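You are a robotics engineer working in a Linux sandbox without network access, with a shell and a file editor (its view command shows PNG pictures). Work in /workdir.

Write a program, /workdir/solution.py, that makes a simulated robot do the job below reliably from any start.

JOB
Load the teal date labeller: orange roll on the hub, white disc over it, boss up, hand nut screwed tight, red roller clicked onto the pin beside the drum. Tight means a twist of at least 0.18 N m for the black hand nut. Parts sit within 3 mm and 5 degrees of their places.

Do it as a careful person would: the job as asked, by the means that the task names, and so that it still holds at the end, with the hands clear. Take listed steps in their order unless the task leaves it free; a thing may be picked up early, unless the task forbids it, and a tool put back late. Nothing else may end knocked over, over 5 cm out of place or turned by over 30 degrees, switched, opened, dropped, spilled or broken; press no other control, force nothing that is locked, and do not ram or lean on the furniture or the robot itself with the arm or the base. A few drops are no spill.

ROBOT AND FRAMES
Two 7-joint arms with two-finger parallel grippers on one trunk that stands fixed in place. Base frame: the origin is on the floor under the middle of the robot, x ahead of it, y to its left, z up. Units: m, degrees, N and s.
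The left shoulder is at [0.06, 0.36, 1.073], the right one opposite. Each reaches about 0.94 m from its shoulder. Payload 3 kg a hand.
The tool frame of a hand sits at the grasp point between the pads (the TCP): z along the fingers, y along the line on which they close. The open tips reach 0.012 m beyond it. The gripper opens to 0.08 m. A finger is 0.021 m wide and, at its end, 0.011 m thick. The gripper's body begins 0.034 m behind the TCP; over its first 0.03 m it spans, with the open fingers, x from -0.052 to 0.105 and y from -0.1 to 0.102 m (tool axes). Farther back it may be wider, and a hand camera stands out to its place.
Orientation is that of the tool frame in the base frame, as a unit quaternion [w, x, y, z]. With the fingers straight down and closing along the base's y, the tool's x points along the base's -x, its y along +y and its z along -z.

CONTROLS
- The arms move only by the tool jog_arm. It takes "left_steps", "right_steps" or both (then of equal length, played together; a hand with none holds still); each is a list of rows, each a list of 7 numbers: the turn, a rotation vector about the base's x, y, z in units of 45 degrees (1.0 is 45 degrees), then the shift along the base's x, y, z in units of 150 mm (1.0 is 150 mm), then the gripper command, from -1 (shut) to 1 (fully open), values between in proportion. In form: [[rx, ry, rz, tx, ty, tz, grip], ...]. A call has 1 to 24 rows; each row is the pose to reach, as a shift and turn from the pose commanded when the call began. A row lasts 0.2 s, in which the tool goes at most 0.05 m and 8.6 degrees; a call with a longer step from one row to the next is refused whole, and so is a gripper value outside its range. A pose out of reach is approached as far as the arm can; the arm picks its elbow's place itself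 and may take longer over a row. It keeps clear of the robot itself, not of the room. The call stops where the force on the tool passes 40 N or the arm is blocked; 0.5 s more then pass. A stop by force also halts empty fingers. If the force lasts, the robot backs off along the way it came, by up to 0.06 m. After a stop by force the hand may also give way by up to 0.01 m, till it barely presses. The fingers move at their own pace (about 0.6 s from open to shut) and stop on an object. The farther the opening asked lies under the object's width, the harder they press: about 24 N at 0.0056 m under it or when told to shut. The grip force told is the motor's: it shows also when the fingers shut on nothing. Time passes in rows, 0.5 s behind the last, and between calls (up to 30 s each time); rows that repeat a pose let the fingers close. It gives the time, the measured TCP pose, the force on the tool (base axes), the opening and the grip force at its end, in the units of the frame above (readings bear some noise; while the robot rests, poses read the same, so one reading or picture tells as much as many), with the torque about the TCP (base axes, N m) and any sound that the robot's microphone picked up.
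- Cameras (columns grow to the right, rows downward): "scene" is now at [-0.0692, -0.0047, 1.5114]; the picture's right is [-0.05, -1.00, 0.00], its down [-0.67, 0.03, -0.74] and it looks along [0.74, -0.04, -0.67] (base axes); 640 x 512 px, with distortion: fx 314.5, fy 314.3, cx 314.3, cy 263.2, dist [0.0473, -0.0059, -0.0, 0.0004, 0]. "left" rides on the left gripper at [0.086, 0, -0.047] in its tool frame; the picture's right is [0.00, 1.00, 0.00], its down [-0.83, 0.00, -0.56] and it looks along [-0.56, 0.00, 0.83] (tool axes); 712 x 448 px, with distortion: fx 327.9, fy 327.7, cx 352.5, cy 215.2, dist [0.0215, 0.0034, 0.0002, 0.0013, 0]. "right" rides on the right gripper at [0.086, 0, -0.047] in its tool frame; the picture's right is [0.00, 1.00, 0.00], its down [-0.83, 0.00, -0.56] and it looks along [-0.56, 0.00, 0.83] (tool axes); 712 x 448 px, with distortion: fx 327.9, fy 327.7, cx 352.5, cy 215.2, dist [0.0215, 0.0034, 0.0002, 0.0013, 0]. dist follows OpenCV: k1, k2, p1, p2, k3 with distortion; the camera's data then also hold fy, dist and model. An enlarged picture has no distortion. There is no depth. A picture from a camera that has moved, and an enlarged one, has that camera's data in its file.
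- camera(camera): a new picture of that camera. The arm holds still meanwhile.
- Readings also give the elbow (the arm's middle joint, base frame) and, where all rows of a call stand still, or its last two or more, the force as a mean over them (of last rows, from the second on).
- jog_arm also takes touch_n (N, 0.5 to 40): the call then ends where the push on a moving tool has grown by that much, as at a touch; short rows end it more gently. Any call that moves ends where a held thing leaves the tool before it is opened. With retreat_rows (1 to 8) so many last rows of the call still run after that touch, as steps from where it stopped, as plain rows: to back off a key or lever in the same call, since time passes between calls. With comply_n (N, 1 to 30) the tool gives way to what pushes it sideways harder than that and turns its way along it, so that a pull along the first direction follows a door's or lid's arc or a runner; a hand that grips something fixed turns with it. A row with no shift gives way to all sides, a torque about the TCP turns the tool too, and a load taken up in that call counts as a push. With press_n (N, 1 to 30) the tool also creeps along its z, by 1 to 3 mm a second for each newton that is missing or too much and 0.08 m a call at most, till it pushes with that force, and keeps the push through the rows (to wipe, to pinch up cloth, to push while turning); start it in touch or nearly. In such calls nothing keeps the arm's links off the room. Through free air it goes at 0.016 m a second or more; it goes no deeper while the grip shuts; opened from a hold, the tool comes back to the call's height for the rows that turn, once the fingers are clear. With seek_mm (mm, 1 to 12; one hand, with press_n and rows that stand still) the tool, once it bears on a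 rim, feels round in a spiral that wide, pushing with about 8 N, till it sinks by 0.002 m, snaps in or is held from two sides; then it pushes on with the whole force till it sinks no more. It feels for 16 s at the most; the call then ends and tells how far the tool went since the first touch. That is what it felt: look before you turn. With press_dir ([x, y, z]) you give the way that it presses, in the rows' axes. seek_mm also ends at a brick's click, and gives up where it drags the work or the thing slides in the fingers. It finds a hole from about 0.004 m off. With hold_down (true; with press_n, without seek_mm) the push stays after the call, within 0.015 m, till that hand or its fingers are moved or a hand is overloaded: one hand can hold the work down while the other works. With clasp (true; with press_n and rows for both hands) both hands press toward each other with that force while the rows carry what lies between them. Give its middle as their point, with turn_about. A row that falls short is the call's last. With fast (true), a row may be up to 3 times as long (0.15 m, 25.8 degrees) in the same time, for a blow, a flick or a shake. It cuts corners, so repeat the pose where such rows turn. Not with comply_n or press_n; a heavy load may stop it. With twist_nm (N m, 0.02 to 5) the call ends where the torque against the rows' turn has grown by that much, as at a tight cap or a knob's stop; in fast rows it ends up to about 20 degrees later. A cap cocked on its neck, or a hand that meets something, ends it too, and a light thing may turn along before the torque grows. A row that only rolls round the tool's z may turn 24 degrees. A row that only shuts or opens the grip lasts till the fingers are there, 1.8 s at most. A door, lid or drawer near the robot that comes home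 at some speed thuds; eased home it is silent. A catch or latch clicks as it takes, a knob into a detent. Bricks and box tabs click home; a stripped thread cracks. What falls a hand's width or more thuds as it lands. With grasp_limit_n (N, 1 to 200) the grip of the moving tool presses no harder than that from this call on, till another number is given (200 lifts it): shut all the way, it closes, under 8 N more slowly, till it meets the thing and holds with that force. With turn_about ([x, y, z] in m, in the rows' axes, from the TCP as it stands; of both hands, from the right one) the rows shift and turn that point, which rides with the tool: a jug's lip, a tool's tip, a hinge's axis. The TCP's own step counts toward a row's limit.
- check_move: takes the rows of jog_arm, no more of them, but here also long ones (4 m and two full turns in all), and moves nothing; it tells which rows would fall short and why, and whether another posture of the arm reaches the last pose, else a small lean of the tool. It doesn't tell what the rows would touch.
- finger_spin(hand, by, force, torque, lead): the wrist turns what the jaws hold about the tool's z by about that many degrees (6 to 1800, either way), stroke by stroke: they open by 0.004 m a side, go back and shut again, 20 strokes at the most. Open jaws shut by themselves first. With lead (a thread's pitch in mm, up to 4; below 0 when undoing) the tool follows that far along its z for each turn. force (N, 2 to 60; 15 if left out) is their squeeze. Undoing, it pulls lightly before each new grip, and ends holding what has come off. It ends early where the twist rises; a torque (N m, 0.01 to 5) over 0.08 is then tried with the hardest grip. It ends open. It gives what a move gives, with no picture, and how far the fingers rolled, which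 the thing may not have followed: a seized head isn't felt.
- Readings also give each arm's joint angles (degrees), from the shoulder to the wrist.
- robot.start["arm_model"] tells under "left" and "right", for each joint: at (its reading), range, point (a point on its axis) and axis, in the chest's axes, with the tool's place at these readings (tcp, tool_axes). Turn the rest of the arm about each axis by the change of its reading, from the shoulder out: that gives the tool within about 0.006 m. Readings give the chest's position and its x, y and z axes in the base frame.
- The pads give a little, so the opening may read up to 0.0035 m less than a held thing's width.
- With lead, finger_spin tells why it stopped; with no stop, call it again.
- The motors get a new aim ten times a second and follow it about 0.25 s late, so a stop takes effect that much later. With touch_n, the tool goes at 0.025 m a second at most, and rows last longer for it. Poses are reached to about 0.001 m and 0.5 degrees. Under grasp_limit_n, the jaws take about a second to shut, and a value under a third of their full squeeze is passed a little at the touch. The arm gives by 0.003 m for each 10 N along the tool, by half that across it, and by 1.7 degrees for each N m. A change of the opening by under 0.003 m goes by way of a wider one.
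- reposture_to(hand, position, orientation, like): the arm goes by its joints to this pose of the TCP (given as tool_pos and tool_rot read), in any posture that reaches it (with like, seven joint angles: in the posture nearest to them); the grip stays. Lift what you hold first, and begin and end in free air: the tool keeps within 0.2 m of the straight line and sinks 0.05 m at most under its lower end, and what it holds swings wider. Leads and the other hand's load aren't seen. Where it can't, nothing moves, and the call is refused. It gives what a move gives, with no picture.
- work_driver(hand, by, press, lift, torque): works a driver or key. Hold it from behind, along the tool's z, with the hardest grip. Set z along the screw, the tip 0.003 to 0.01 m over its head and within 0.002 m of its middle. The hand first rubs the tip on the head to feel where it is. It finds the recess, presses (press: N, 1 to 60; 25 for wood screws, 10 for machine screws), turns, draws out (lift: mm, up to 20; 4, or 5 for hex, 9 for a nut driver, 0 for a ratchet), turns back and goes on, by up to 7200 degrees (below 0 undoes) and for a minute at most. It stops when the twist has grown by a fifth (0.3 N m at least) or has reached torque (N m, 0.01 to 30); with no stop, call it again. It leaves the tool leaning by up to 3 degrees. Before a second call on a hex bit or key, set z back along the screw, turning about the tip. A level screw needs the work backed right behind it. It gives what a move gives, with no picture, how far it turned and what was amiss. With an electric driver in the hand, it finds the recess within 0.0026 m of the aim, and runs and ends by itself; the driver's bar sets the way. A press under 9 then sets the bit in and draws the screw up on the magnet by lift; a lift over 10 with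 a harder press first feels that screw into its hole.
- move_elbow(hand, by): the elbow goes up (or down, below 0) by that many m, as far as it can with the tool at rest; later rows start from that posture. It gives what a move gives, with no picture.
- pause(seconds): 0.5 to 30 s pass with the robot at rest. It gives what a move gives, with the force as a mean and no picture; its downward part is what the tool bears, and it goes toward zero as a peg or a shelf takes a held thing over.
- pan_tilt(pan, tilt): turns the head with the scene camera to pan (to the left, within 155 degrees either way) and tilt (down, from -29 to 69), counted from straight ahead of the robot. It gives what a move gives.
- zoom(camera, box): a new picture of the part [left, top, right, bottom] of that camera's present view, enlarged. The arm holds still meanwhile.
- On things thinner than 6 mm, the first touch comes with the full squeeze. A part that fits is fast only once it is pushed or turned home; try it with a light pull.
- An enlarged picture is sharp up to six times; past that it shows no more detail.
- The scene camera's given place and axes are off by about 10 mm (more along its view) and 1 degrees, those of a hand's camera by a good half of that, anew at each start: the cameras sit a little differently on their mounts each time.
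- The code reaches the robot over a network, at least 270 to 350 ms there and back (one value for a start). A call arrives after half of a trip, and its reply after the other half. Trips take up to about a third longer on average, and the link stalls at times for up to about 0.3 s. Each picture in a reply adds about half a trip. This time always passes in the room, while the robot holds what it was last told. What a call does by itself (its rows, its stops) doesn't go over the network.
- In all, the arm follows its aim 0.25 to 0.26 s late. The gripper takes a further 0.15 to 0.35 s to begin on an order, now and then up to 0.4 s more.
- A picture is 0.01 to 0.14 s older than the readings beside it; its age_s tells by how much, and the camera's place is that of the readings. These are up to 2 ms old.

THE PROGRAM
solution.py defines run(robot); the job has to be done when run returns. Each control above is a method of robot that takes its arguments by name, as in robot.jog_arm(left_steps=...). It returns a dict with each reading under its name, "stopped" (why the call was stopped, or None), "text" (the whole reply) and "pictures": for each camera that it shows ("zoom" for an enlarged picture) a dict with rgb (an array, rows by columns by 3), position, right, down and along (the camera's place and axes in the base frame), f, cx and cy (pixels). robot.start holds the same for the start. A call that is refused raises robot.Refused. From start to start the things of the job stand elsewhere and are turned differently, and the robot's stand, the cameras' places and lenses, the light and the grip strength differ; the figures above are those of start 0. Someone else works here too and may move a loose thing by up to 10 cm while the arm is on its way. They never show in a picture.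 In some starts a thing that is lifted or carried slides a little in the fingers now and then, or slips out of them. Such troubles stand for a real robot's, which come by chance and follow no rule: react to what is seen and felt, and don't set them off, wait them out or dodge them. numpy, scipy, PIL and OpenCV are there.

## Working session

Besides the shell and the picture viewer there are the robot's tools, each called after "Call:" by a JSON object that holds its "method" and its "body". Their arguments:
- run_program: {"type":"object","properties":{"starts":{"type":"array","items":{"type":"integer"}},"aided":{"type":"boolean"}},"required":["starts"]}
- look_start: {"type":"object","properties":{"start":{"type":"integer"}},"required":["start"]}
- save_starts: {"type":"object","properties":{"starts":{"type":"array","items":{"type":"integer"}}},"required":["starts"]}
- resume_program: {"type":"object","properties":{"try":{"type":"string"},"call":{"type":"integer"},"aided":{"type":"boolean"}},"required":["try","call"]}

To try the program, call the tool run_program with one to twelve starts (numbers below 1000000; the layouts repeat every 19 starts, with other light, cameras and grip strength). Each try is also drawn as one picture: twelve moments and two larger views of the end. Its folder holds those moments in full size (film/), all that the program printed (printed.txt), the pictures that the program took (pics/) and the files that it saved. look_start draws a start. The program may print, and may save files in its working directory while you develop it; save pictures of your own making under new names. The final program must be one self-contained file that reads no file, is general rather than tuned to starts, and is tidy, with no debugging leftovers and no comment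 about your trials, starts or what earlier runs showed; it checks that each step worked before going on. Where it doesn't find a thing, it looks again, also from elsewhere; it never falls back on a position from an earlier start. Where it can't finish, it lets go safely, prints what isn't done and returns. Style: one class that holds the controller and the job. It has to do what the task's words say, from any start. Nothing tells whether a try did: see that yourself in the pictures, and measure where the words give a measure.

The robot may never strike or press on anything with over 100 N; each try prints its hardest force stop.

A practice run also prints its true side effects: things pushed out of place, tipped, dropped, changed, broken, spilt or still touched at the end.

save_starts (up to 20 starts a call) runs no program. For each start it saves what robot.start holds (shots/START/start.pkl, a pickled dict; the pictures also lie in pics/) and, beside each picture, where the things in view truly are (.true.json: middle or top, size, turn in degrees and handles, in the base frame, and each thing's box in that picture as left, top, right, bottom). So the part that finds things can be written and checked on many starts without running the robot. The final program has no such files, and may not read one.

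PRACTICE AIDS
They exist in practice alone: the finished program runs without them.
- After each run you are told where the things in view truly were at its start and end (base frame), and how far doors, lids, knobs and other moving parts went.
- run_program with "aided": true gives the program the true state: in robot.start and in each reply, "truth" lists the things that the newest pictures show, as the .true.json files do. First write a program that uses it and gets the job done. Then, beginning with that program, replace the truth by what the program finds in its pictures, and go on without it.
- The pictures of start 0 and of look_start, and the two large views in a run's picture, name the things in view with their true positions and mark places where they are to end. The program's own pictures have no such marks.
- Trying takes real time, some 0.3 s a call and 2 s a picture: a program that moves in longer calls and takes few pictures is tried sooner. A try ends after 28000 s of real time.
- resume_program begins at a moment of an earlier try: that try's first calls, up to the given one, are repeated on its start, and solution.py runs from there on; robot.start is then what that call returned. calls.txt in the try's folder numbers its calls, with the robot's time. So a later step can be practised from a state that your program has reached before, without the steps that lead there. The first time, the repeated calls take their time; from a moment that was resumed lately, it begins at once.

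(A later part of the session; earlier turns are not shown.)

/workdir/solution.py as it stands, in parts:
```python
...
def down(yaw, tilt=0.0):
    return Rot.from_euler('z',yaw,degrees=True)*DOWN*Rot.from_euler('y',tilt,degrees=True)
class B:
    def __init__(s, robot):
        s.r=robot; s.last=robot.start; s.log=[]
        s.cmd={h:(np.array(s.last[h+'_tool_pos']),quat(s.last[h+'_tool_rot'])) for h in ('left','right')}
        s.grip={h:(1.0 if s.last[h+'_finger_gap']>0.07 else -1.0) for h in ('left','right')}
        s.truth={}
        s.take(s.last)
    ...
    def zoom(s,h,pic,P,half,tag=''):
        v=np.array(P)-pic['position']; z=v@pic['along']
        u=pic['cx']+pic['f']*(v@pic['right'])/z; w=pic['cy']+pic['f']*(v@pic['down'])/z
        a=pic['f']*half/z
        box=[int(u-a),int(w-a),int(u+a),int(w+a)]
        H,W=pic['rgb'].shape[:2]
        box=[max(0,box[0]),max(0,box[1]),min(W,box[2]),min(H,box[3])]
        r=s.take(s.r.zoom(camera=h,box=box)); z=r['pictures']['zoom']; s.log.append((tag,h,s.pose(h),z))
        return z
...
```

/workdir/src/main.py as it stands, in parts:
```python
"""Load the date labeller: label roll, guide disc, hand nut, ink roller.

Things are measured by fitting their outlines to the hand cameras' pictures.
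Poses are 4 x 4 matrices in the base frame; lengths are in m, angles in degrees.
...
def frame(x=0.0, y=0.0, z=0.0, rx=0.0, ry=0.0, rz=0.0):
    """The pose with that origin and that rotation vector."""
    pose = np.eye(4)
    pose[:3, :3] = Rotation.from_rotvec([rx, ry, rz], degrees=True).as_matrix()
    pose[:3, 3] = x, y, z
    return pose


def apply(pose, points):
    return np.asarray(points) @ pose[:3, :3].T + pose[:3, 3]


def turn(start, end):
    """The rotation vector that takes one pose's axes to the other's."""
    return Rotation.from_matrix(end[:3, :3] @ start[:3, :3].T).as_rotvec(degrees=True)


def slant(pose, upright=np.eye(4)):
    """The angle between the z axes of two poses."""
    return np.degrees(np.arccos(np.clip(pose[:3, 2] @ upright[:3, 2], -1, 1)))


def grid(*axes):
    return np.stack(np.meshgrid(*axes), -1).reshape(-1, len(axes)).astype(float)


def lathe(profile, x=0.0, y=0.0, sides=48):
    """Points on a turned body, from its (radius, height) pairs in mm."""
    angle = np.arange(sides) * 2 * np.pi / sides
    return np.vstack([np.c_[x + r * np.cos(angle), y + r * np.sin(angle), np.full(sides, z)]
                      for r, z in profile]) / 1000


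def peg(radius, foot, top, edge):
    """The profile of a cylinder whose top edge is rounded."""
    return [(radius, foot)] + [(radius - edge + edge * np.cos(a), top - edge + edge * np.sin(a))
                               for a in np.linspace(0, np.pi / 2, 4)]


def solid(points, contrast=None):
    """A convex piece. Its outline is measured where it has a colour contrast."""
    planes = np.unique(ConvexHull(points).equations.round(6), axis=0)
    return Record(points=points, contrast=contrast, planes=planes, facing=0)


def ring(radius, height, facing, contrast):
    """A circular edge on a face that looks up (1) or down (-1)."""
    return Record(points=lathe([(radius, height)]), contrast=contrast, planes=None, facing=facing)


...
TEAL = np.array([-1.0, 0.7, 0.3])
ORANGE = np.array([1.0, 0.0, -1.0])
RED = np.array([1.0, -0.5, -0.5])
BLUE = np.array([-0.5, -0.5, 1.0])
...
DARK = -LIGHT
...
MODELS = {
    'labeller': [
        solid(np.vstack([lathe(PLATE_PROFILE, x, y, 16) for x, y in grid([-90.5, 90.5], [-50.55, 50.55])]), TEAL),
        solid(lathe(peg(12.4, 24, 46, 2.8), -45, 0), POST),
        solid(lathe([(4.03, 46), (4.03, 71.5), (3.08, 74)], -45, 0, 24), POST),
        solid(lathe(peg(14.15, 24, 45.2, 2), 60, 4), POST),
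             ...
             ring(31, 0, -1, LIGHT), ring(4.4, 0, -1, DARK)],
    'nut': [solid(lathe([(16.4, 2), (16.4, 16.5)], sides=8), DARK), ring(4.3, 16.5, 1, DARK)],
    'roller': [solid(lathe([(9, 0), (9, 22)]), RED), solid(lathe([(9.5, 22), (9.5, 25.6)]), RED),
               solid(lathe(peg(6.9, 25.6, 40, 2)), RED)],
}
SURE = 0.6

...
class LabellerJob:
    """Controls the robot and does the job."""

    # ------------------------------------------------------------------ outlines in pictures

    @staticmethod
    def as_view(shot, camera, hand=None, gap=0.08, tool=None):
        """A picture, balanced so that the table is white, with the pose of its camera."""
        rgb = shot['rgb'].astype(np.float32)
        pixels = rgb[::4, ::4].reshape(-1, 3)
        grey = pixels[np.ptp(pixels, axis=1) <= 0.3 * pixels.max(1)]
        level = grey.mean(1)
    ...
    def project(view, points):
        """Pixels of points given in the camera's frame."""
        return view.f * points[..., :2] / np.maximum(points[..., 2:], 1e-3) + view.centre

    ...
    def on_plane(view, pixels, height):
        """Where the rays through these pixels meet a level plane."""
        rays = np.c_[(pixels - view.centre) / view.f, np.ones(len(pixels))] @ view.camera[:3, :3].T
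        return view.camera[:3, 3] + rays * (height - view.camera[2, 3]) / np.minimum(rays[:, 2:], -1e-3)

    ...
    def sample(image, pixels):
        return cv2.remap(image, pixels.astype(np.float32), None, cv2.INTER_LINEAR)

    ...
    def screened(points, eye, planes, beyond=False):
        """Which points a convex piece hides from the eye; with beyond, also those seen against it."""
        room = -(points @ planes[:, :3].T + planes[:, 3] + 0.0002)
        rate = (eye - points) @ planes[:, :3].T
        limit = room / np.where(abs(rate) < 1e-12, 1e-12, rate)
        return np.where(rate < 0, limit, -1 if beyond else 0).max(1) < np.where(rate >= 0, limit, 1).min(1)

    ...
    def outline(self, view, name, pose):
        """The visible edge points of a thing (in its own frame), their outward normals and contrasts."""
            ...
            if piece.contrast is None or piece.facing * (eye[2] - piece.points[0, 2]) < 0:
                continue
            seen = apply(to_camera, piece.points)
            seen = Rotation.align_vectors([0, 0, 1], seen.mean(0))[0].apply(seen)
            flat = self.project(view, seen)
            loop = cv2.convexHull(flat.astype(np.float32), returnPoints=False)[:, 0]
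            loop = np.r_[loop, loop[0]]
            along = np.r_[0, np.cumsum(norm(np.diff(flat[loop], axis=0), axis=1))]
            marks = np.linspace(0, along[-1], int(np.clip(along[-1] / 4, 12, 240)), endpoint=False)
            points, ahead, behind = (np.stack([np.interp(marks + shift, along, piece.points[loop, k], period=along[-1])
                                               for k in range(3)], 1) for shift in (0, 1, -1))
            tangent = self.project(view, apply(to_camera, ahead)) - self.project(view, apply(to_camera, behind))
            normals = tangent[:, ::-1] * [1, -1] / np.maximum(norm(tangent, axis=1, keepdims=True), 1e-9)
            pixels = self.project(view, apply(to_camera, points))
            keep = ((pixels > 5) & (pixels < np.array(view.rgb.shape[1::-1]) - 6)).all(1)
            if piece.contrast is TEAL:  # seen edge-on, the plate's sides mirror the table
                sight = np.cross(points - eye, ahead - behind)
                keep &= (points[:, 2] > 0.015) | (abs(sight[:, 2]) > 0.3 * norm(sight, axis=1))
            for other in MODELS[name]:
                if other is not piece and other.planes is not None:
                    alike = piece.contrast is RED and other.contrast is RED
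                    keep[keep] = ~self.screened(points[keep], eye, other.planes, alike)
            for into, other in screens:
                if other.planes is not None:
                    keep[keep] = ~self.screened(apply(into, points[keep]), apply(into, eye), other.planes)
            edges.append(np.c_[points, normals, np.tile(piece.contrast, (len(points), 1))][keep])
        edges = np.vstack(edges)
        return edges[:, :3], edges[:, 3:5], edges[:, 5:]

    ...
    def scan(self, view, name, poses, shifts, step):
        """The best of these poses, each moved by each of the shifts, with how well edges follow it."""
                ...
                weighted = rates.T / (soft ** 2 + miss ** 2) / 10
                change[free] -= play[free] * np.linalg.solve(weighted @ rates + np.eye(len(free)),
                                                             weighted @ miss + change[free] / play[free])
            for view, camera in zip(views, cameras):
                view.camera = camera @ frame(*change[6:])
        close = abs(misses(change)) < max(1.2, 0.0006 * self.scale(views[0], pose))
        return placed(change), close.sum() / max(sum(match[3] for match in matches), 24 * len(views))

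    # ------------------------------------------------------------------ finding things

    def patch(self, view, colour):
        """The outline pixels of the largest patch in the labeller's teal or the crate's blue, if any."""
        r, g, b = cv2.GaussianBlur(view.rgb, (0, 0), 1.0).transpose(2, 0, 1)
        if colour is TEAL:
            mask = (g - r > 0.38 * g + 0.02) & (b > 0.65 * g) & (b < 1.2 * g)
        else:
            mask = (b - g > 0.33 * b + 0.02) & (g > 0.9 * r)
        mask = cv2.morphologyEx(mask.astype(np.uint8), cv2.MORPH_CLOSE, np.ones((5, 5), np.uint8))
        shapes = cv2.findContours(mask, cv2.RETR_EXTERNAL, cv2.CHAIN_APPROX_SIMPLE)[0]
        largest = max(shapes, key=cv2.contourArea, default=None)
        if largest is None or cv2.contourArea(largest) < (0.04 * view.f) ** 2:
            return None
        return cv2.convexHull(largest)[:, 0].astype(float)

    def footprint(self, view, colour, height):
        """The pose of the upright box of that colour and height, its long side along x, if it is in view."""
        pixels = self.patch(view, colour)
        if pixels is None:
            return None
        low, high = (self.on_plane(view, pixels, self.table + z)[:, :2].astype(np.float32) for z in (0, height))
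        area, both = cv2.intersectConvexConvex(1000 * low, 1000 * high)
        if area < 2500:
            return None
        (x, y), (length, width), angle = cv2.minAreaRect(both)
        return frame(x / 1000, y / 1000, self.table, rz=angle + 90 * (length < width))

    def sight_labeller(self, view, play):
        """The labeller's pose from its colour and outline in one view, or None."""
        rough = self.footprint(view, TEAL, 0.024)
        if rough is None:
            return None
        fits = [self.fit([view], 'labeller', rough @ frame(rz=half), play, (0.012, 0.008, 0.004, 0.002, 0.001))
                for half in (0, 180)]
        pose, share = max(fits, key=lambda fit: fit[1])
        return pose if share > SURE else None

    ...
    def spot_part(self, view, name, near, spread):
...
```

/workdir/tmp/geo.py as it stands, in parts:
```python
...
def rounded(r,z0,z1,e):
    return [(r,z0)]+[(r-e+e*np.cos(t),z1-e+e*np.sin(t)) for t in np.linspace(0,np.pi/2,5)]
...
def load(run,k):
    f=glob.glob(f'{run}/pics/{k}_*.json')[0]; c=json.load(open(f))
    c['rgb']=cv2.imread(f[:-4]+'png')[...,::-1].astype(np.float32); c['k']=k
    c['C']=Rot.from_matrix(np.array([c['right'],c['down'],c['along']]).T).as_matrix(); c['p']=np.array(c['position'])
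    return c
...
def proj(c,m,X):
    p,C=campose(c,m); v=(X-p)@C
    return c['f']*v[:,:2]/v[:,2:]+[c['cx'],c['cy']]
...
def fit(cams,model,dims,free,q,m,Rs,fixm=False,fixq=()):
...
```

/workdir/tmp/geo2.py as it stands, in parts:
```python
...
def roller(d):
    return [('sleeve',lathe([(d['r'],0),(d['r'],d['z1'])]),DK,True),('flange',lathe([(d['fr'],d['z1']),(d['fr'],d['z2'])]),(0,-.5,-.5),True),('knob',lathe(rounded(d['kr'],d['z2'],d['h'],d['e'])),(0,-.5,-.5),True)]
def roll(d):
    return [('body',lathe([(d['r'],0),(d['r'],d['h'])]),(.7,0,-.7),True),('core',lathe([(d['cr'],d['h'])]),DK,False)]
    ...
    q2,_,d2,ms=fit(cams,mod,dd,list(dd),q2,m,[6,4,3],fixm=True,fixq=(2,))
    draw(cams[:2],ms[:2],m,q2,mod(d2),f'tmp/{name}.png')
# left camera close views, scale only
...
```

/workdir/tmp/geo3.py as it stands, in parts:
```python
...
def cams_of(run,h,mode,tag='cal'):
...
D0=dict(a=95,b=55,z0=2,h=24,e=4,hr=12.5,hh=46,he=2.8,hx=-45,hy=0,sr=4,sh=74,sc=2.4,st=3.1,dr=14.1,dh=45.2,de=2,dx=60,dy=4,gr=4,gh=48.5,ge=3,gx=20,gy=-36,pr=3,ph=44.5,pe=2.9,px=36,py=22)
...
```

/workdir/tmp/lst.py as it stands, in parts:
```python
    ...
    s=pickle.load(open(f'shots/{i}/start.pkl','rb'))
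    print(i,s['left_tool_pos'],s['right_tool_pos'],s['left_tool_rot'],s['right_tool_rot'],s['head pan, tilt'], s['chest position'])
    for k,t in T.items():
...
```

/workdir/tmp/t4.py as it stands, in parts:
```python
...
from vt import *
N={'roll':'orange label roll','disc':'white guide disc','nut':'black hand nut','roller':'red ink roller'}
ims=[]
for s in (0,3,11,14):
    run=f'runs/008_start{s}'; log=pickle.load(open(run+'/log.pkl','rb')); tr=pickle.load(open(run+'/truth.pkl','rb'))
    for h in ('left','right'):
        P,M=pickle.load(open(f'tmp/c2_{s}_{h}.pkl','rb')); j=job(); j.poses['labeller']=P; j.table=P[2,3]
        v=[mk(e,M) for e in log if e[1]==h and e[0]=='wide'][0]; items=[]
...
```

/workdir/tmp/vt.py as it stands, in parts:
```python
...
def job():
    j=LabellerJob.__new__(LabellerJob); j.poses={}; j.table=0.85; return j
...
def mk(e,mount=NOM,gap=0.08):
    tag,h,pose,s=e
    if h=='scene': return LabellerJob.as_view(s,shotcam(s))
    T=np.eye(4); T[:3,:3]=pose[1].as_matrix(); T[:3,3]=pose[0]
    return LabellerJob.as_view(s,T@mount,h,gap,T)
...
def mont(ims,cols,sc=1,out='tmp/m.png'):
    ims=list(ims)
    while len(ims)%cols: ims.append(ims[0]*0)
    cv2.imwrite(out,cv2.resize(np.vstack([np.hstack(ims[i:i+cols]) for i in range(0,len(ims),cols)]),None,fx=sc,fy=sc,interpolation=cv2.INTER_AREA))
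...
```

View /workdir/tmp/m.png

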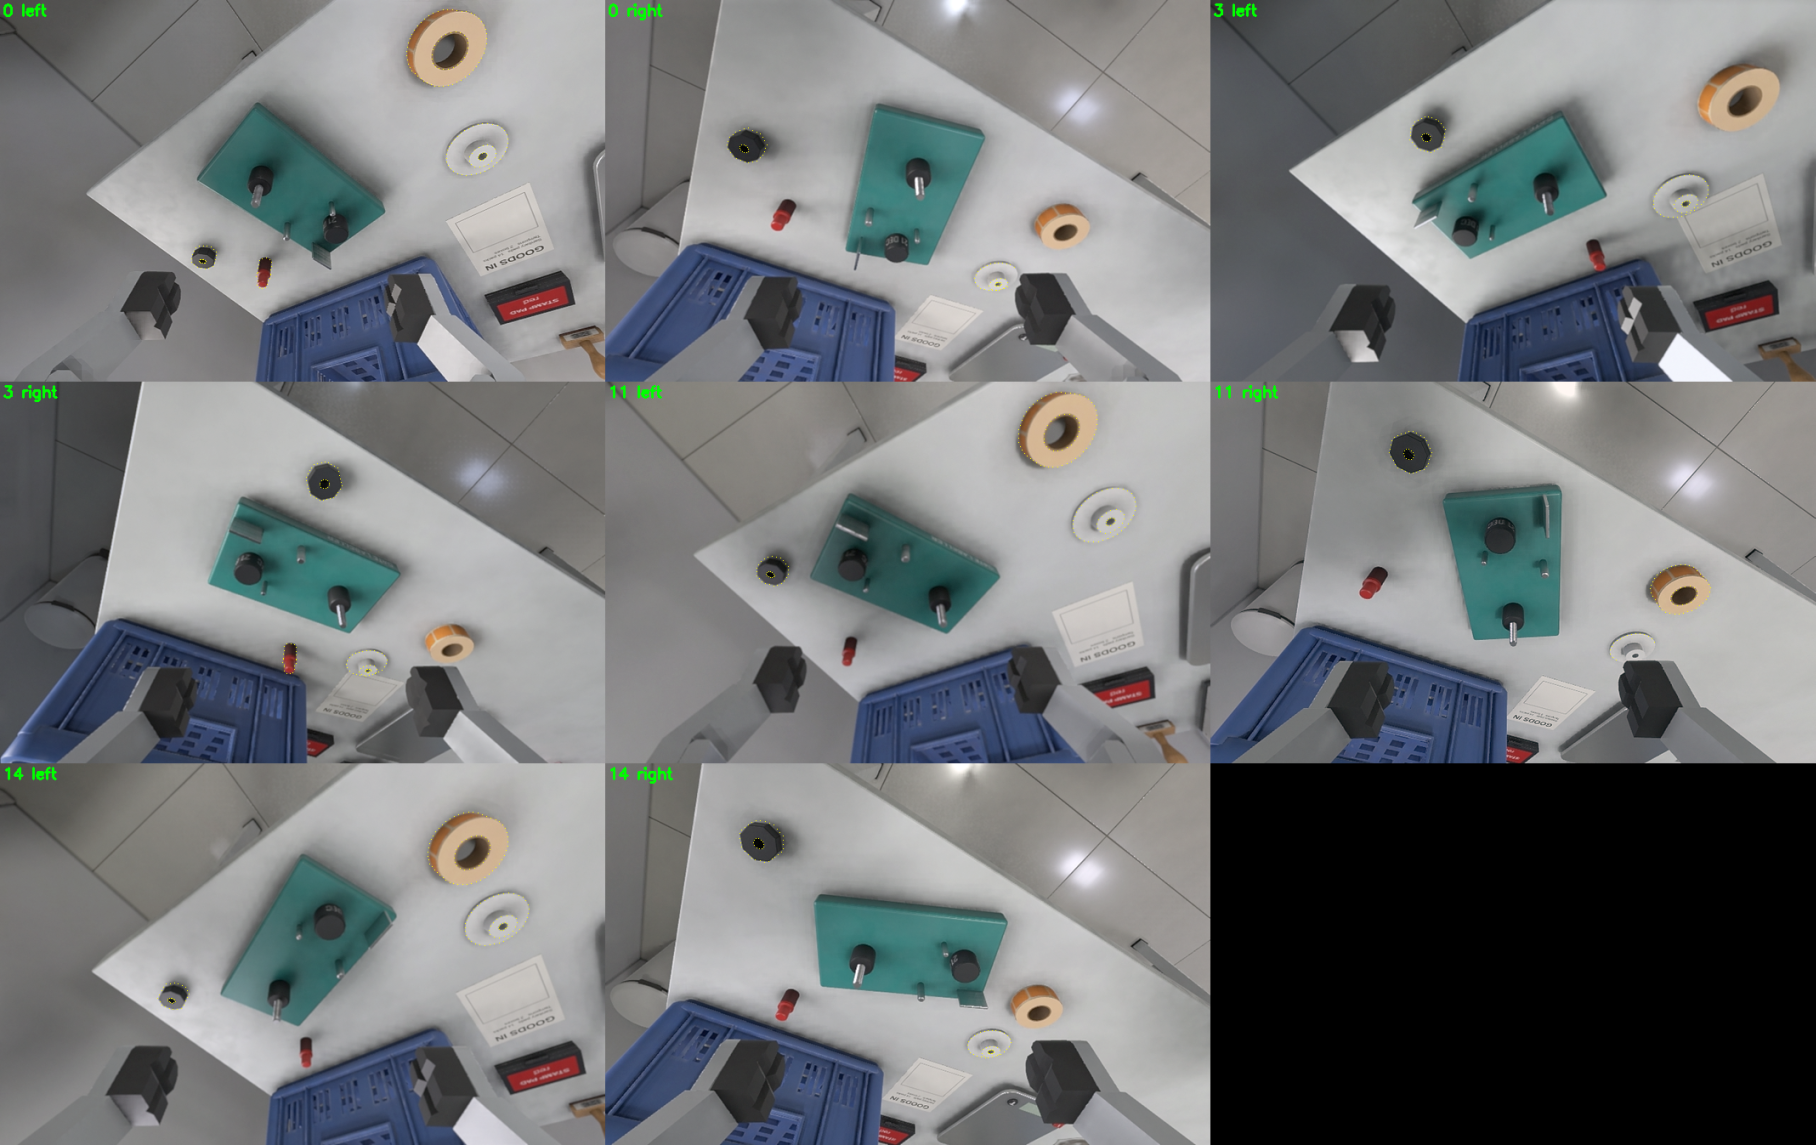

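```bash
cd /workdir; cat > tmp/t5.py <<'E'
import sys; sys.path.insert(0,'tmp')
from vt import *
N={'roll':'orange label roll','disc':'white guide disc','nut':'black hand nut','roller':'red ink roller'}
for name in ('nut','roller'):
  ims=[]
  for s in (0,3,11,14):
    run=f'runs/008_start{s}'; log=pickle.load(open(run+'/log.pkl','rb')); tr=pickle.load(open(run+'/truth.pkl','rb'))
    for h in ('left','right'):
        P,M=pickle.load(open(f'tmp/c2_{s}_{h}.pkl','rb')); j=job(); j.poses['labeller']=P; j.table=P[2,3]
        for e in log:
          if e[1]==h and e[0]=='cal':
            v=mk(e,M); c=np.array(tr[N[name]]['centre'][:2]); T=frame(*c,j.table)
            u=j.project(v,apply(inv(v.camera)@T,[0,0,0.015]))
            if not (60<u[0]<650 and 60<u[1]<390): continue
            T,sh,sc=j.spot_part(v,name,T,0.006)
            u=j.project(v,apply(inv(v.camera)@T,[0,0,0.015 if name=='roller' else 0.009])).astype(int)
            im=(np.clip(v.rgb[...,::-1]*0.7,0,1)**0.55*255).astype(np.uint8); im=cv2.resize(im,None,fx=2.5,fy=2.5,interpolation=cv2.INTER_CUBIC)
            X,n,cc=j.outline(v,name,T)
            for w in j.project(v,apply(inv(v.camera)@T,X)): cv2.circle(im,tuple(np.round((w+.5)*2.5-.5).astype(int)),1,(0,255,255),-1)
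            a=(u*2.5).astype(int); im=cv2.copyMakeBorder(im,125,125,125,125,0)[a[1]:a[1]+250,a[0]:a[0]+250].copy()
            cv2.putText(im,f'{s}{h[0]} {sh:.2f} {sc:.2f}',(3,14),0,0.5,(0,0,255),1); ims.append(im)
  mont(ims[:14],7,1,f'tmp/{name}.png')
cv2.imwrite('tmp/m.png',np.vstack([cv2.imread('tmp/nut.png'),cv2.imread('tmp/roller.png')]))
E
python3 tmp/t5.py
```

```text
(no output)
```

View /workdir/tmp/m.png

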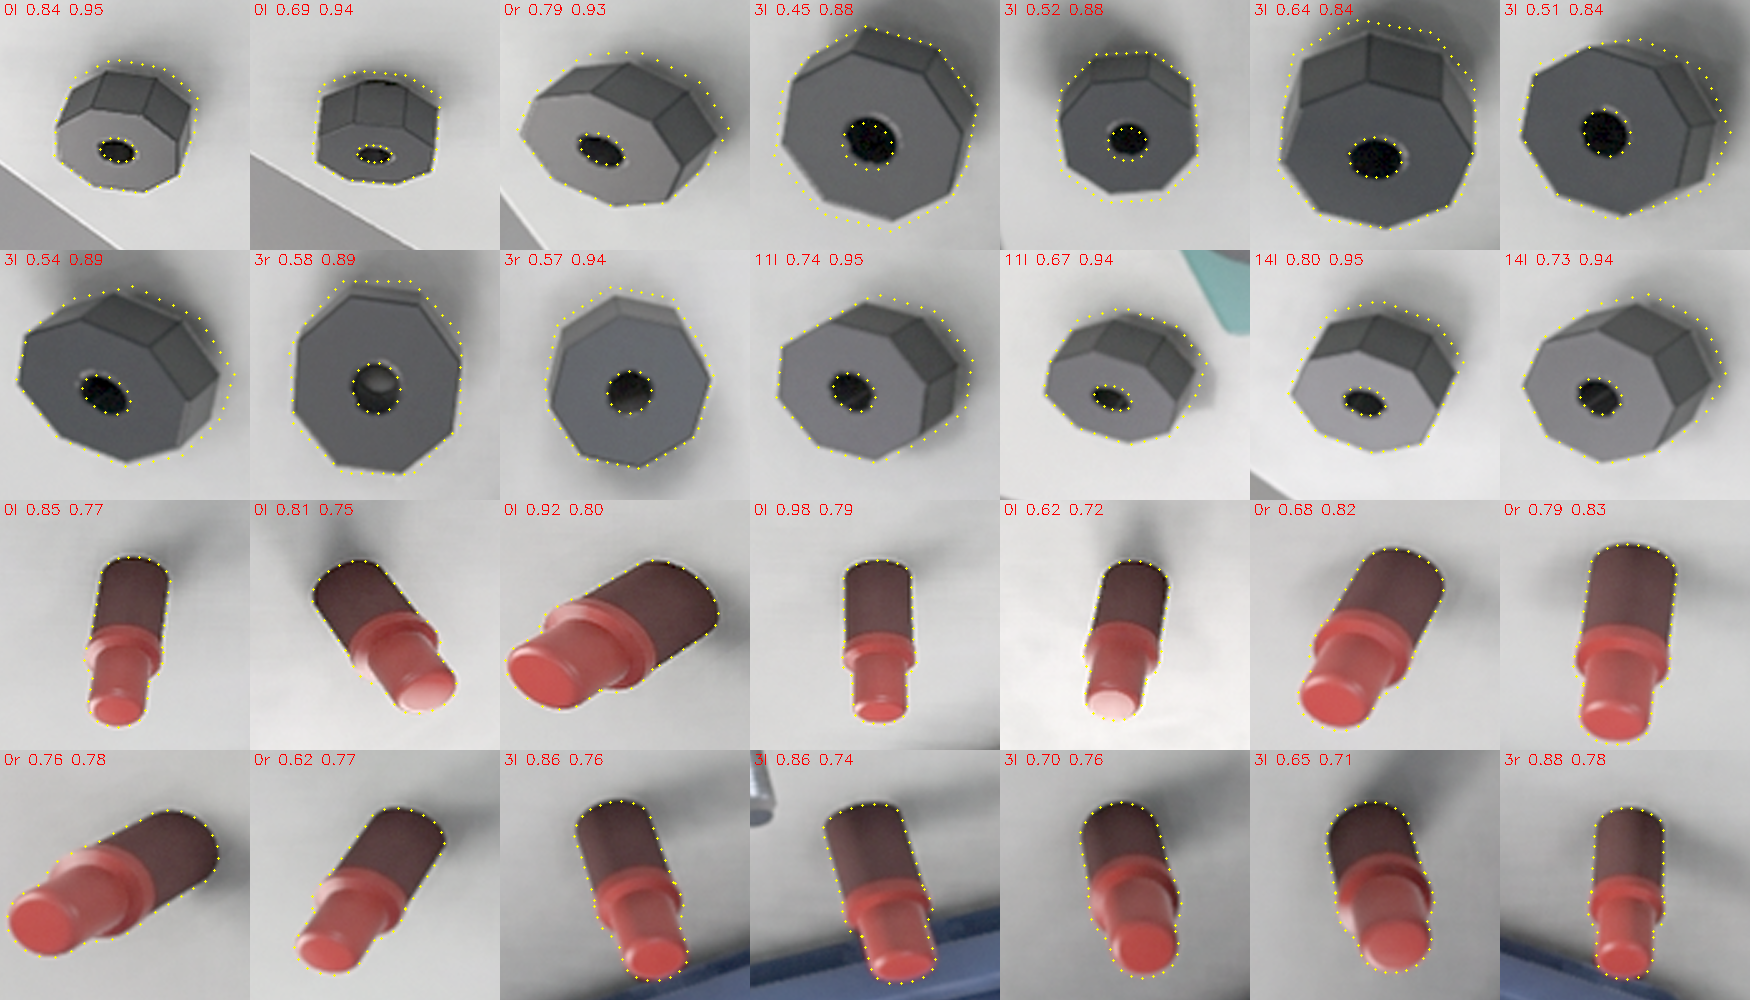

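```bash
cd /workdir; cat > tmp/t6.py <<'E'
import sys; sys.path.insert(0,'tmp')
from geo3 import *
import io,contextlib
DK=(-.33,-.33,-.33)
def nut(d): return [('body',lathe([(d['r'],d['z0']),(d['r'],d['h'])],n=8),DK,True),('hole',lathe([(d['hr'],d['h'])],n=36),DK,False)]
def roller(d):
    return [('sleeve',lathe([(d['r'],d['z0']),(d['r'],d['z1'])]),DK,True),('flange',lathe([(d['fr'],d['z1']),(d['fr'],d['z2'])]),(0,-.5,-.5),True),('knob',lathe(rounded(d['kr'],d['z2'],d['h'],d['e'])),(0,-.5,-.5),True)]
for s in (0,3,11,14):
    run=f'runs/008_start{s}'; tr=pickle.load(open(run+'/truth.pkl','rb'))
    for h in ('left','right'):
        q,m=pickle.load(open(f'tmp/cal_{s}_{h}_tcp.pkl','rb')); cams=cams_of(run,h,'tcp')
        with contextlib.redirect_stdout(io.StringIO()):
            q[2]=0.85; q,m,_,_=fit(cams,lab2,D0,[],q,m,[8,5,3],fixq=(2,))
        for nm,mod,dd,fr in (('black hand nut',nut,dict(r=16,z0=4,h=16.5,hr=4.2),['r','z0','h','hr']),('red ink roller',roller,dict(r=9,z0=0,z1=22,z2=25.6,fr=9.5,kr=6.9,h=40,e=2),['r','fr','kr','h','z1','z2'])):
            t=tr[nm]; qq=np.r_[t['centre'][:2],0.85,np.radians(t['yaw'])]
            cs=[c for c in cams if (abs(proj(c,m,qq[None,:3])[0]-[356,224])<[310,180]).all()]
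            if len(cs)<3: continue
            with contextlib.redirect_stdout(io.StringIO()):
                q2,_,d2,ms=fit(cs,mod,dd,[],qq,m,[6,4],fixm=True,fixq=(2,)); q2,_,d2,ms=fit(cs,mod,dd,fr,q2,m,[4,3],fixm=True,fixq=(2,))
            print(s,h,len(cs),nm,{k:round(float(d2[k]),2) for k in fr})
E
python3 tmp/t6.py
```

```text
0 left 4 black hand nut {'r': 15.71, 'z0': 6.38, 'h': 18.59, 'hr': 4.37}
0 left 5 red ink roller {'r': 9.07, 'fr': 9.38, 'kr': 6.97, 'h': 39.99, 'z1': 19.05, 'z2': 25.67}
0 right 5 red ink roller {'r': 8.77, 'fr': 9.03, 'kr': 6.78, 'h': 40.46, 'z1': 18.16, 'z2': 26.26}
3 left 5 black hand nut {'r': 15.82, 'z0': 5.34, 'h': 16.91, 'hr': 4.27}
3 left 6 red ink roller {'r': 9.01, 'fr': 9.4, 'kr': 6.64, 'h': 39.64, 'z1': 18.74, 'z2': 25.65}
3 right 5 red ink roller {'r': 9.04, 'fr': 9.26, 'kr': 6.77, 'h': 39.53, 'z1': 18.42, 'z2': 25.71}
11 left 4 black hand nut {'r': 15.83, 'z0': 6.52, 'h': 18.12, 'hr': 4.28}
11 left 6 red ink roller {'r': 9.03, 'fr': 9.38, 'kr': 7.06, 'h': 40.01, 'z1': 18.76, 'z2': 25.83}
11 right 4 red ink roller {'r': 9.01, 'fr': 9.2, 'kr': 6.83, 'h': 40.02, 'z1': 17.59, 'z2': 25.64}
14 left 4 black hand nut {'r': 15.84, 'z0': 5.24, 'h': 17.18, 'hr': 4.22}
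14 left 5 red ink roller {'r': 8.78, 'fr': 9.06, 'kr': 6.74, 'h': 39.98, 'z1': 18.35, 'z2': 25.54}
14 right 4 red ink roller {'r': 9.81, 'fr': 10.16, 'kr': 7.61, 'h': 40.69, 'z1': 18.98, 'z2': 26.02}
```

```bash
cd /workdir; python3 - <<'E'
s=open('src/main.py').read()
head=s[:s.index("SURE = 0.6")]
vision=s[s.index("    # ------------------------------------------------------------------ outlines in pictures"):s.index("    # ------------------------------------------------------------------ finding things")]
head=head.replace("""    'nut': [solid(lathe([(16.4, 2), (16.4, 16.5)], sides=8), DARK), ring(4.3, 16.5, 1, DARK)],
    'roller': [solid(lathe([(9, 0), (9, 22)]), RED), solid(lathe([(9.5, 22), (9.5, 25.6)]), RED),
               solid(lathe(peg(6.9, 25.6, 40, 2)), RED)],
""","""    'nut': [solid(lathe([(15.85, 5.2), (15.85, 17)], sides=8), DARK), solid(lathe([(8, 0), (8, 5.2)])),
            ring(4.25, 17, 1, DARK)],
    'roller': [solid(lathe([(9, 0), (9, 22)]), RED + 0.15 * DARK), solid(lathe([(9.4, 22), (9.4, 25.6)]), RED),
               solid(lathe(peg(6.9, 25.6, 40, 2)), RED)],
""")
head=head.replace("""def grid(*axes):""","""def heading(tool):
    \"\"\"The turn of a hand about the vertical; 0 where its fingers close along the base's y.\"\"\"
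    return np.degrees(np.arctan2(-tool[0, 1], tool[1, 1]))


def raised(pose, lift):
    return frame(z=lift) @ pose


def grid(*axes):""")
head=head.replace("""def lathe(profile""","""def skin(low, high, step=0.006):
    \"\"\"Points all over the faces of a box.\"\"\"
    points = grid(*(np.linspace(a, b, int(np.ceil((b - a) / step)) + 1) for a, b in zip(low, high)))
    return points[(np.isclose(points, low) | np.isclose(points, high)).any(1)]


def lathe(profile""")
vision=vision.replace("alike = piece.contrast is RED and other.contrast is RED\n                    keep[keep] = ~self.screened(points[keep], eye, other.planes, alike)","keep[keep] = ~self.screened(points[keep], eye, other.planes, beyond=name == 'roller')")
vision=vision.replace("np.clip(along[-1] / 4, 12, 240)","np.clip(along[-1] / 3, 24, 240)")
open('src/a_head.py','w').write(head); open('src/d_vision.py','w').write(vision)
E
cat > src/b_job.py <<'E'
# width: where the fingers hold it; grasp: height of the grasp point over its foot; gap: opening to come in with;
# seat: where its foot ends in the labeller's frame; tip: height of the post it goes over;
# spot: colour, radius and height of the patch by which it stands out.
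PARTS = {
    'roll': Record(width=0.056, height=0.022, grasp=0.020, gap=0.078, seat=(-0.045, 0, 0.024), tip=0.074,
                   spot=(ORANGE, 0.025, 0.015)),
    'disc': Record(width=0.026, height=0.016, grasp=0.017, gap=0.046, seat=(-0.045, 0, 0.046), tip=0.074,
                   spot=(DARK, 0.004, 0.0155)),
    'nut': Record(width=0.032, height=0.017, grasp=0.015, gap=0.052, seat=(-0.045, 0, 0.062), tip=0.074,
                  spot=(DARK, 0.016, 0.010)),
    'roller': Record(width=0.014, height=0.040, grasp=0.039, gap=0.036, seat=(0.036, 0.022, 0.024), tip=0.0444,
                     spot=(RED, 0.010, 0.025)),
}
THREAD_RUN = 0.008  # how far the nut is screwed down from where it first rests on the stud
THREAD_PITCH = 0.00125

SHOULDERS = {'left': np.array([0.06, 0.36, 1.073]), 'right': np.array([0.06, -0.36, 1.073])}
DOWN = frame(ry=180)
PARKED = {'left': frame(0.40, 0.40, 1.2) @ DOWN, 'right': frame(0.40, -0.37, 1.2) @ DOWN}
HAND_BODY = np.vstack([
    skin((-0.022, -0.102, -0.05), (0.022, 0.102, -0.034)),
    skin((-0.032, -0.102, -0.10), (0.032, 0.102, -0.05), 0.008),
    skin((-0.052, -0.022, -0.10), (-0.02, 0.022, -0.04), 0.008),
    skin((0.02, -0.02, -0.09), (0.105, 0.02, -0.036), 0.008),
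    lathe([(50, z) for z in range(-220, -99, 15)], sides=24)])
TIPS = 0.012  # how far the fingers reach beyond the grasp point
BENCH = 0.85  # the usual height of a work bench: a first guess, measured in the survey
OVERVIEW = 0.22  # height over the table at which a hand clears everything
LOOK = 0.05  # how far over its goal a hand stops to look
SURE = 0.6  # share of an outline that must lie on edges for the thing to count as seen
TRIES = 6


class LabellerJob:
    """Controls the robot and does the job."""

    def __init__(self, robot):
        self.robot = robot
        self.readings = dict(robot.start)
        self.opening = {hand: 0.08 for hand in SHOULDERS}
        self.mounts = {hand: inv(self.tool(hand)) @ self.camera_pose(robot.start['pictures'][hand])
                       for hand in SHOULDERS}
        self.table = BENCH
        self.poses = {}  # the things whose places are known, but for the one that is held
        self.fitted = []  # the parts that are on the labeller
        self.load = None  # the held part: its name, the hand, and its pose in the tool's frame
        self.overview = None  # the latest view from high over the table

    # ------------------------------------------------------------------ the job

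    def run(self):
        steps = [('survey the table', self.survey),
                 ('put the roll on the hub', lambda: self.mount('roll')),
                 ('put the disc over the roll', lambda: self.mount('disc')),
                 ('put the nut on the stud', lambda: self.mount('nut')),
                 ('screw the nut tight', self.tighten),
                 ('click the roller onto its pin', lambda: self.mount('roller'))]
        while steps and self.attempt(*steps[0]):
            steps.pop(0)
        self.attempt('clear the hands', self.withdraw)
        print('Not done: ' + '; '.join(title for title, _ in steps) if steps else 'The labeller is loaded.')

    def attempt(self, title, step):
        """Try a step until it has worked; tell whether it has."""
        for _ in range(TRIES):
            try:
                step()
                print(f'Done: {title}.')
                return True
            except (RuntimeError, self.robot.Refused) as trouble:
                print(f'Trying to {title}: {trouble}.')
        return False

    def survey(self):
        """Measure the labeller, the table's height, both hand cameras' mounts and the crate."""
        self.poses.clear()
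        self.withdraw()
        scene = self.find_from_head()
        guess = self.footprint(scene, TEAL, 0.024)
        hands = sorted(SHOULDERS, key=lambda hand: norm(guess[:3, 3] - SHOULDERS[hand]))
        views = self.view_labeller(hands[0], guess)
        self.calibrate(views, table_play=0.02)
        self.map_crate(scene, guess, views)
        self.feel_table_height(hands[0])
        self.calibrate(views, table_play=0)
        self.calibrate(self.view_labeller(hands[1], self.poses['labeller']), table_play=0)

    def mount(self, name):
        """Bring a part to its post, push it home and see that it sits there."""
        while name not in self.fitted:
            if self.load:
                self.set_down(self.load.hand)
            self.search(name)
            if name in self.fitted:
                break
            hand, grip, onward = self.plan(name)
            self.pick(name, hand, grip)
            if onward == hand:
                self.insert()
            else:
                self.set_down(onward)

    def withdraw(self):
        """Put down what is held and take both hands away."""
        if self.load:
            self.set_down(self.load.hand)
        for hand in SHOULDERS:
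            self.park(hand)

    # ------------------------------------------------------------------ handling parts

    def seat(self, name, loose=False):
        """Where a part belongs; loose: where it first comes to rest, which for the nut is on top of the thread."""
        return self.poses['labeller'] @ frame(*PARTS[name].seat) @ frame(z=THREAD_RUN * (loose and name == 'nut'))

    def entry(self, name):
        """How far over its resting place a part's foot is level with the tip of its post."""
        return self.table + PARTS[name].tip - self.seat(name, loose=True)[2, 3]

    def seated(self, name, pose):
        """Whether a part at this pose is down on its post."""
        offset = pose[:3, 3] - self.seat(name, loose=True)[:3, 3]
        return norm(offset[:2]) < 0.003 and offset[2] < 0.0022 and slant(pose) < 6

    def pick(self, name, hand, grip):
        """Take a part so that it lies in the hand as grip says."""
        part = PARTS[name]
        goal = self.stance(hand, self.poses[name], grip, part.gap, LOOK, name).tool
        self.travel(hand, raised(goal, LOOK), gap=part.gap)
        yaw = heading(goal)
        for arrived in (False, True):
            pose = self.track(self.look(hand), name, self.poses[name], 0.012 - 0.006 * arrived)
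            if pose is None:
                self.rise(hand)
                raise RuntimeError(f'the {name} is no longer where it was')
            self.poses[name] = pose
            goal = self.aim(pose, grip, yaw)
            if not arrived:
                self.settle(hand, raised(goal, part.height + TIPS + 0.004 - part.grasp))
                self.move(hand, goal, touch_n=4)
        if self.tool(hand)[2, 3] > goal[2, 3] + 0.003:
            self.rise(hand)
            raise RuntimeError(f'the fingers met something beside the {name}')
        self.settle(hand, goal)
        gap = self.set_gap(hand, 0)
        if abs(gap - part.width) > 0.004:
            self.release(hand, part.gap)
            raise RuntimeError(f'the fingers missed the {name}')
        grip = inv(self.tool(hand)) @ self.poses.pop(name)
        grip[1, 3] = 0
        self.load = Record(name=name, hand=hand, grip=grip)
        self.move(hand, raised(goal, LOOK), step=0.012)

    def insert(self):
        """Carry the held part over its post, feel it on, and let go once it is down."""
        name, hand = self.load.name, self.load.hand
        part, entry = PARTS[name], self.entry(name)
        for _ in range(4):
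            goal = self.hover(name, hand)
            self.settle(hand, raised(goal, entry + 0.003))
            if name == 'roll':
                self.move(hand, raised(goal, part.height + 0.003), touch_n=4)
            reply = self.jog(hand, [self.tool(hand)] * 2, press_n=10, seek_mm=3, press_dir=[0, 0, -1])
            self.measure_load(self.look(hand))
            pose = self.tool(hand) @ self.load.grip
            if self.seated(name, pose) and (name != 'roller' or 'snap' in reply['text'] or self.holds_fast(hand)):
                break
            print(f'The {name} has not gone home; lifting it again.')
            self.move(hand, raised(self.tool(hand), self.table + part.tip + 0.012 - pose[2, 3]), step=0.01)
        else:
            raise RuntimeError(f'the {name} does not go onto its post')
        self.poses[name], self.load = pose, None
        self.release(hand, part.gap)
        pose = self.track(self.look(hand), name, pose, 0.003)
        if pose is None or not self.seated(name, pose):
            raise RuntimeError(f'the {name} has not stayed in its place')
        self.poses[name] = pose
        self.fitted.append(name)

    def hover(self, name, hand):
        """Stop just over the post and measure both it and the held part; gives the hand's pose at the seat."""
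        lift = self.entry(name) + 0.014
        for _ in range(4):
            stance = self.stance(hand, self.seat(name, loose=True), self.load.grip, PARTS[name].width + 0.012, lift)
            if stance is None:
                break
            self.travel(hand, raised(stance.tool, lift))
            view = self.look(hand)
            self.measure_load(view)
            if not self.follow_labeller(view):
                self.search('labeller', hand)
                continue
            goal = self.aim(self.seat(name, loose=True), self.load.grip, heading(stance.tool))
            if norm(goal[:3, 3] - stance.tool[:3, 3]) < 0.004 and slant(goal, stance.tool) < 4:
                return goal
        raise RuntimeError(f'the {name} cannot be lined up with its post')

    def holds_fast(self, hand):
        """Whether the held part resists a light pull."""
        home = self.tool(hand)
        held = not self.move(hand, raised(home, 0.004), step=0.0005, touch_n=1.5)
        self.move(hand, home, touch_n=6)
        return held

    def set_down(self, onward):
        """Stand the held part on a bare piece of the table where the onward hand can take it."""
        name, hand = self.load.name, self.load.hand
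        goal = self.bare_spot(onward)
        self.travel(hand, raised(goal, LOOK))
        self.move(hand, raised(goal, 0.015), step=0.015)
        self.move(hand, raised(goal, -0.005), step=0.003, touch_n=3)
        self.poses[name], self.load = self.tool(hand) @ self.load.grip, None
        self.release(hand, PARTS[name].gap)

    def release(self, hand, gap):
        self.set_gap(hand, min(gap, self.readings[hand + '_finger_gap'] + 0.012))
        self.rise(hand)

    def tighten(self):
        """Run the nut down stroke by stroke, then turn it slowly until the twist is there."""
        part = PARTS['nut']
        gap = part.width + 0.012
        grip = self.grip('nut', 0)
        hand, first, last = self.sweep(grip, gap)
        self.travel(hand, raised(self.aim(self.seat('nut'), grip, first), LOOK), gap=gap)
        if not self.follow_labeller(self.look(hand)):
            self.search('labeller')
            raise RuntimeError('the labeller is no longer where it was')
        start = raised(self.aim(self.seat('nut'), grip, first), 0.001)
        self.settle(hand, raised(start, 0.026))
        if not self.move(hand, start, touch_n=5):
            self.rise(hand)
            raise RuntimeError('the fingers met something beside the nut')
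        stroke = first - last
        for _ in range(int((THREAD_RUN / THREAD_PITCH + 2) * 360 / stroke)):
            if self.stroke(hand, start, stroke, gap, pace=12, twist=0.1):
                break
        tight = any(self.stroke(hand, start, min(stroke, 45), gap, pace=2.5, twist=twist) for twist in (0.22, 0.19))
        self.rise(hand)
        view = self.look(hand)
        self.follow_labeller(view)
        pose = self.track(view, 'nut', self.seat('nut'), 0.003, height_play=0.004)
        if pose is None or pose[2, 3] > self.seat('nut')[2, 3] + 0.002:
            raise RuntimeError('the nut is not down on the disc')
        self.poses['nut'] = pose
        if not tight:
            raise RuntimeError('the fingers slip before the twist is reached')

    def stroke(self, hand, start, angle, gap, pace, twist):
        """Grip the nut, turn it clockwise at pace degrees a row and open; tell whether the twist was met."""
        self.move(hand, start, spin=22)
        self.settle(hand, start)
        if abs(self.set_gap(hand, 0) - PARTS['nut'].width) > 0.004:
            self.release(hand, gap)
            raise RuntimeError('the nut is not between the fingers')
        here = self.tool(hand)
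        reply = self.jog(hand, [raised(here, -THREAD_PITCH * a / 360) @ frame(rz=a)
                                for a in np.linspace(0, angle, int(np.ceil(angle / pace)) + 1)[1:]], twist_nm=twist)
        self.set_gap(hand, gap)
        return 'twist' in (reply['stopped'] or '')

    def feel_table_height(self, hand):
        """Touch the tip of the stud with a fingertip: the pictures leave the height a little open."""
        tip = PARTS['nut'].tip
        stance = self.stance(hand, self.poses['labeller'] @ frame(*PARTS['nut'].seat[:2], tip),
                             frame(y=0.0055, z=TIPS) @ DOWN, 0, 0.02, margin=-0.002)
        if stance is None:
            return
        self.travel(hand, raised(stance.tool, 0.02), gap=0)
        self.settle(hand, raised(stance.tool, 0.008))
        if not self.move(hand, raised(stance.tool, -0.006), step=0.001, touch_n=2):
            self.table = self.tool(hand)[2, 3] - TIPS - tip
        self.rise(hand)
        self.set_gap(hand, 0.08)

    # ------------------------------------------------------------------ planning

    @staticmethod
    def grip(name, lean):
        """An upright part's pose in the frame of a hand whose fingers lean outward by that angle."""
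        dip = TIPS * (np.cos(np.radians(lean)) - 1) + 0.0105 * abs(np.sin(np.radians(lean)))
        return inv(frame(z=PARTS[name].grasp + dip) @ DOWN @ frame(ry=-lean))

    @staticmethod
    def aim(place, grip, yaw):
        """The pose of a hand with that heading that has its part upright at the place."""
        return frame(*place[:3, 3], rz=yaw - heading(inv(grip))) @ inv(grip)

    @staticmethod
    def bearing(hand, point):
        """The direction from the hand's shoulder to a point."""
        x, y = (point - SHOULDERS[hand])[:2]
        return np.degrees(np.arctan2(y, x))

    @staticmethod
    def spare_reach(hand, tool):
        """By how much the arm could still stretch at this pose."""
        wrist = apply(tool, [0, 0, -0.207]) - SHOULDERS[hand]
        along = wrist @ tool[:3, 2]
        return 0.719 - np.hypot(along, norm(wrist - along * tool[:3, 2]) - 0.088)

    def drawn_in(self, hand, tool, extra=0.0):
        """The pose moved toward the shoulder until it is in easy reach, and by extra more."""
        outward = frame(rz=self.bearing(hand, tool[:3, 3]))[:3, 0]
        for back in np.arange(0, 0.5, 0.005):
            if self.spare_reach(hand, frame(*-back * outward) @ tool) > 0.008:
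                break
        return frame(*-(back + extra) * outward) @ tool

    def distance(self, points, ignore=None):
        """How near these points come to any known thing, up to 0.05 m."""
        least = 0.05
        for name, pose in self.poses.items():
            local = apply(inv(pose), points)
            for piece in MODELS[name]:
                if name != ignore and piece.planes is not None:
                    near = local[((local > piece.points.min(0) - least) & (local < piece.points.max(0) + least)).all(1)]
                    least = (near @ piece.planes[:, :3].T + piece.planes[:, 3]).max(1).min(initial=least)
        return least

    def clearance(self, tool, gap, ignore=None, load=None):
        """How near a hand at this pose comes to things and, with its body, to the table."""
        finger = skin((-0.0105, 0, -0.034), (0.0105, 0.011, TIPS), 0.005)
        finger[:, 1] = gap / 2 + finger[:, 1] * np.interp(finger[:, 2], (-0.034, TIPS), (2.5, 1))
        carried = [apply(load.grip, piece.points) for piece in MODELS[load.name]] if load else []
        points = apply(tool, np.vstack([HAND_BODY, finger, finger * [1, -1, 1], *carried]))
        return min(self.distance(points, ignore), points[:len(HAND_BODY), 2].min() - self.table)

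    def stance(self, hand, place, grip, gap, lift, ignore=None, margin=0.003):
        """The best heading for a hand that comes down to have its part at the place: its pose and cost, or None."""
        options = []
        for twist in range(-100, 101, 10):
            tool = self.aim(place, grip, self.bearing(hand, place[:3, 3]) + twist)
            spare = min(self.spare_reach(hand, raised(tool, z)) for z in (0, lift))
            if spare > 0.002:
                room = min(self.clearance(raised(tool, z), gap, ignore) for z in (0, lift / 2, lift))
                if room > margin:
                    cost = abs(twist) / 150 + (max(0.02 - room, 0) / 0.01) ** 2 + max(0.03 - spare, 0) / 0.03
                    options.append(Record(tool=tool, cost=cost))
        return min(options, key=lambda option: option.cost, default=None)

    def plan(self, name):
        """The hand and grip with which to take a part, and the hand that will put it on."""
        part, options = PARTS[name], []
        for lean in (0, 7, 14, 21, 28):
            grip = self.grip(name, lean)
            for hand in SHOULDERS:
                take = self.stance(hand, self.poses[name], grip, part.gap, LOOK, name)
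                if take:
                    put = self.stance(hand, self.seat(name, loose=True), grip, part.width + 0.012,
                                      self.entry(name) + 0.014, name)
                    other = next(other for other in SHOULDERS if other != hand)
                    options.append((take.cost + lean / 10 + (put.cost if put else 10), hand, grip,
                                    hand if put else other))
        if not options:
            raise RuntimeError(f'no hand can get at the {name}')
        return min(options, key=lambda option: option[0])[1:]

    def sweep(self, grip, gap):
        """The hand for the nut, and the headings between which it can turn there freely."""
        seat, options = self.seat('nut'), []
        for hand in SHOULDERS:
            spare = self.spare_reach(hand, raised(self.aim(seat, grip, 0), 0.03))
            yaws = self.bearing(hand, seat[:3, 3]) + np.arange(-100, 101, 10)
            room = [min(self.clearance(raised(self.aim(seat, grip, yaw), z), gap, 'nut') for z in (0, LOOK))
                    for yaw in yaws]
            for last, first in itertools.combinations(range(len(yaws)), 2):
                if spare > 0.002 and 2 <= first - last <= 15 and min(room[last:first + 1]) > 0.01:
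                    merit = first - last + min(spare, 0.06) / 0.01 - abs(first + last - 20) / 10
                    options.append((merit, hand, yaws[first], yaws[last]))
        if not options:
            raise RuntimeError('no hand has room to turn the nut')
        return max(options)[1:]

    def bare_spot(self, onward):
        """The pose in which the hand stands its part on the nearest clear and bare piece of the table."""
        name, hand = self.load.name, self.load.hand
        steps = np.arange(-0.3, 0.3, 0.02)
        places = self.poses['labeller'][:3, 3] + grid(steps, steps, [0])
        around = lathe([(r, 0) for r in range(5, 66, 6)])
        for place in places[np.argsort(norm(places - self.tool(hand)[:3, 3], axis=1))]:
            seen = self.sample(self.overview.rgb, self.project(
                self.overview, apply(inv(self.overview.camera), place + around))[None])[0]
            if seen.min() < 0.5 or np.ptp(seen, axis=1).max() > 0.15 or self.distance(place + around) < 0.005:
                continue
            if self.spare_reach(onward, self.aim(frame(*place), self.grip(name, 0), 0)) > 0.03:
                stance = self.stance(hand, frame(*place), self.load.grip, PARTS[name].gap, LOOK, margin=0.008)
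                if stance:
                    return stance.tool
        raise RuntimeError(f'there is no free place for the {name}')

    # ------------------------------------------------------------------ moving

    def tool(self, hand):
        pose = frame(*self.readings[hand + '_tool_pos'])
        pose[:3, :3] = Rotation.from_quat(np.roll(self.readings[hand + '_tool_rot'], -1)).as_matrix()
        return pose

    @staticmethod
    def between(start, end, step, spin=7.5):
        """Poses along the straight way, with the wrist turning through headings it can take."""
        swing = heading(end) - heading(start)
        tilt = turn(frame(rz=swing) @ start, end)
        spin = spin if norm(tilt) < 3 else 7.5
        count = int(np.ceil(max(norm(end[:3, 3] - start[:3, 3]) / step, (abs(swing) + norm(tilt)) / spin, 1)))
        poses = []
        for share in np.arange(1, count + 1) / count:
            pose = frame(rz=swing * (share - 1)) @ frame(0, 0, 0, *tilt * share) @ frame(rz=swing) @ start
            pose[:3, 3] = start[:3, 3] + share * (end[:3, 3] - start[:3, 3])
            poses.append(pose)
        return poses

    def jog(self, hand, poses, **options):
        """One call of jog_arm through these poses. Raises if the held part is lost on the way."""
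        here = self.tool(hand)
        rows = [[*turn(here, pose) / 45, *(pose[:3, 3] - here[:3, 3]) / 0.15, self.opening[hand] / 0.04 - 1]
                for pose in poses]
        reply = self.robot.jog_arm(**{hand + '_steps': np.array(rows).tolist()}, **options)
        self.readings.update(reply)
        if self.load and self.load.hand == hand and reply[hand + '_finger_gap'] < PARTS[self.load.name].width - 0.006:
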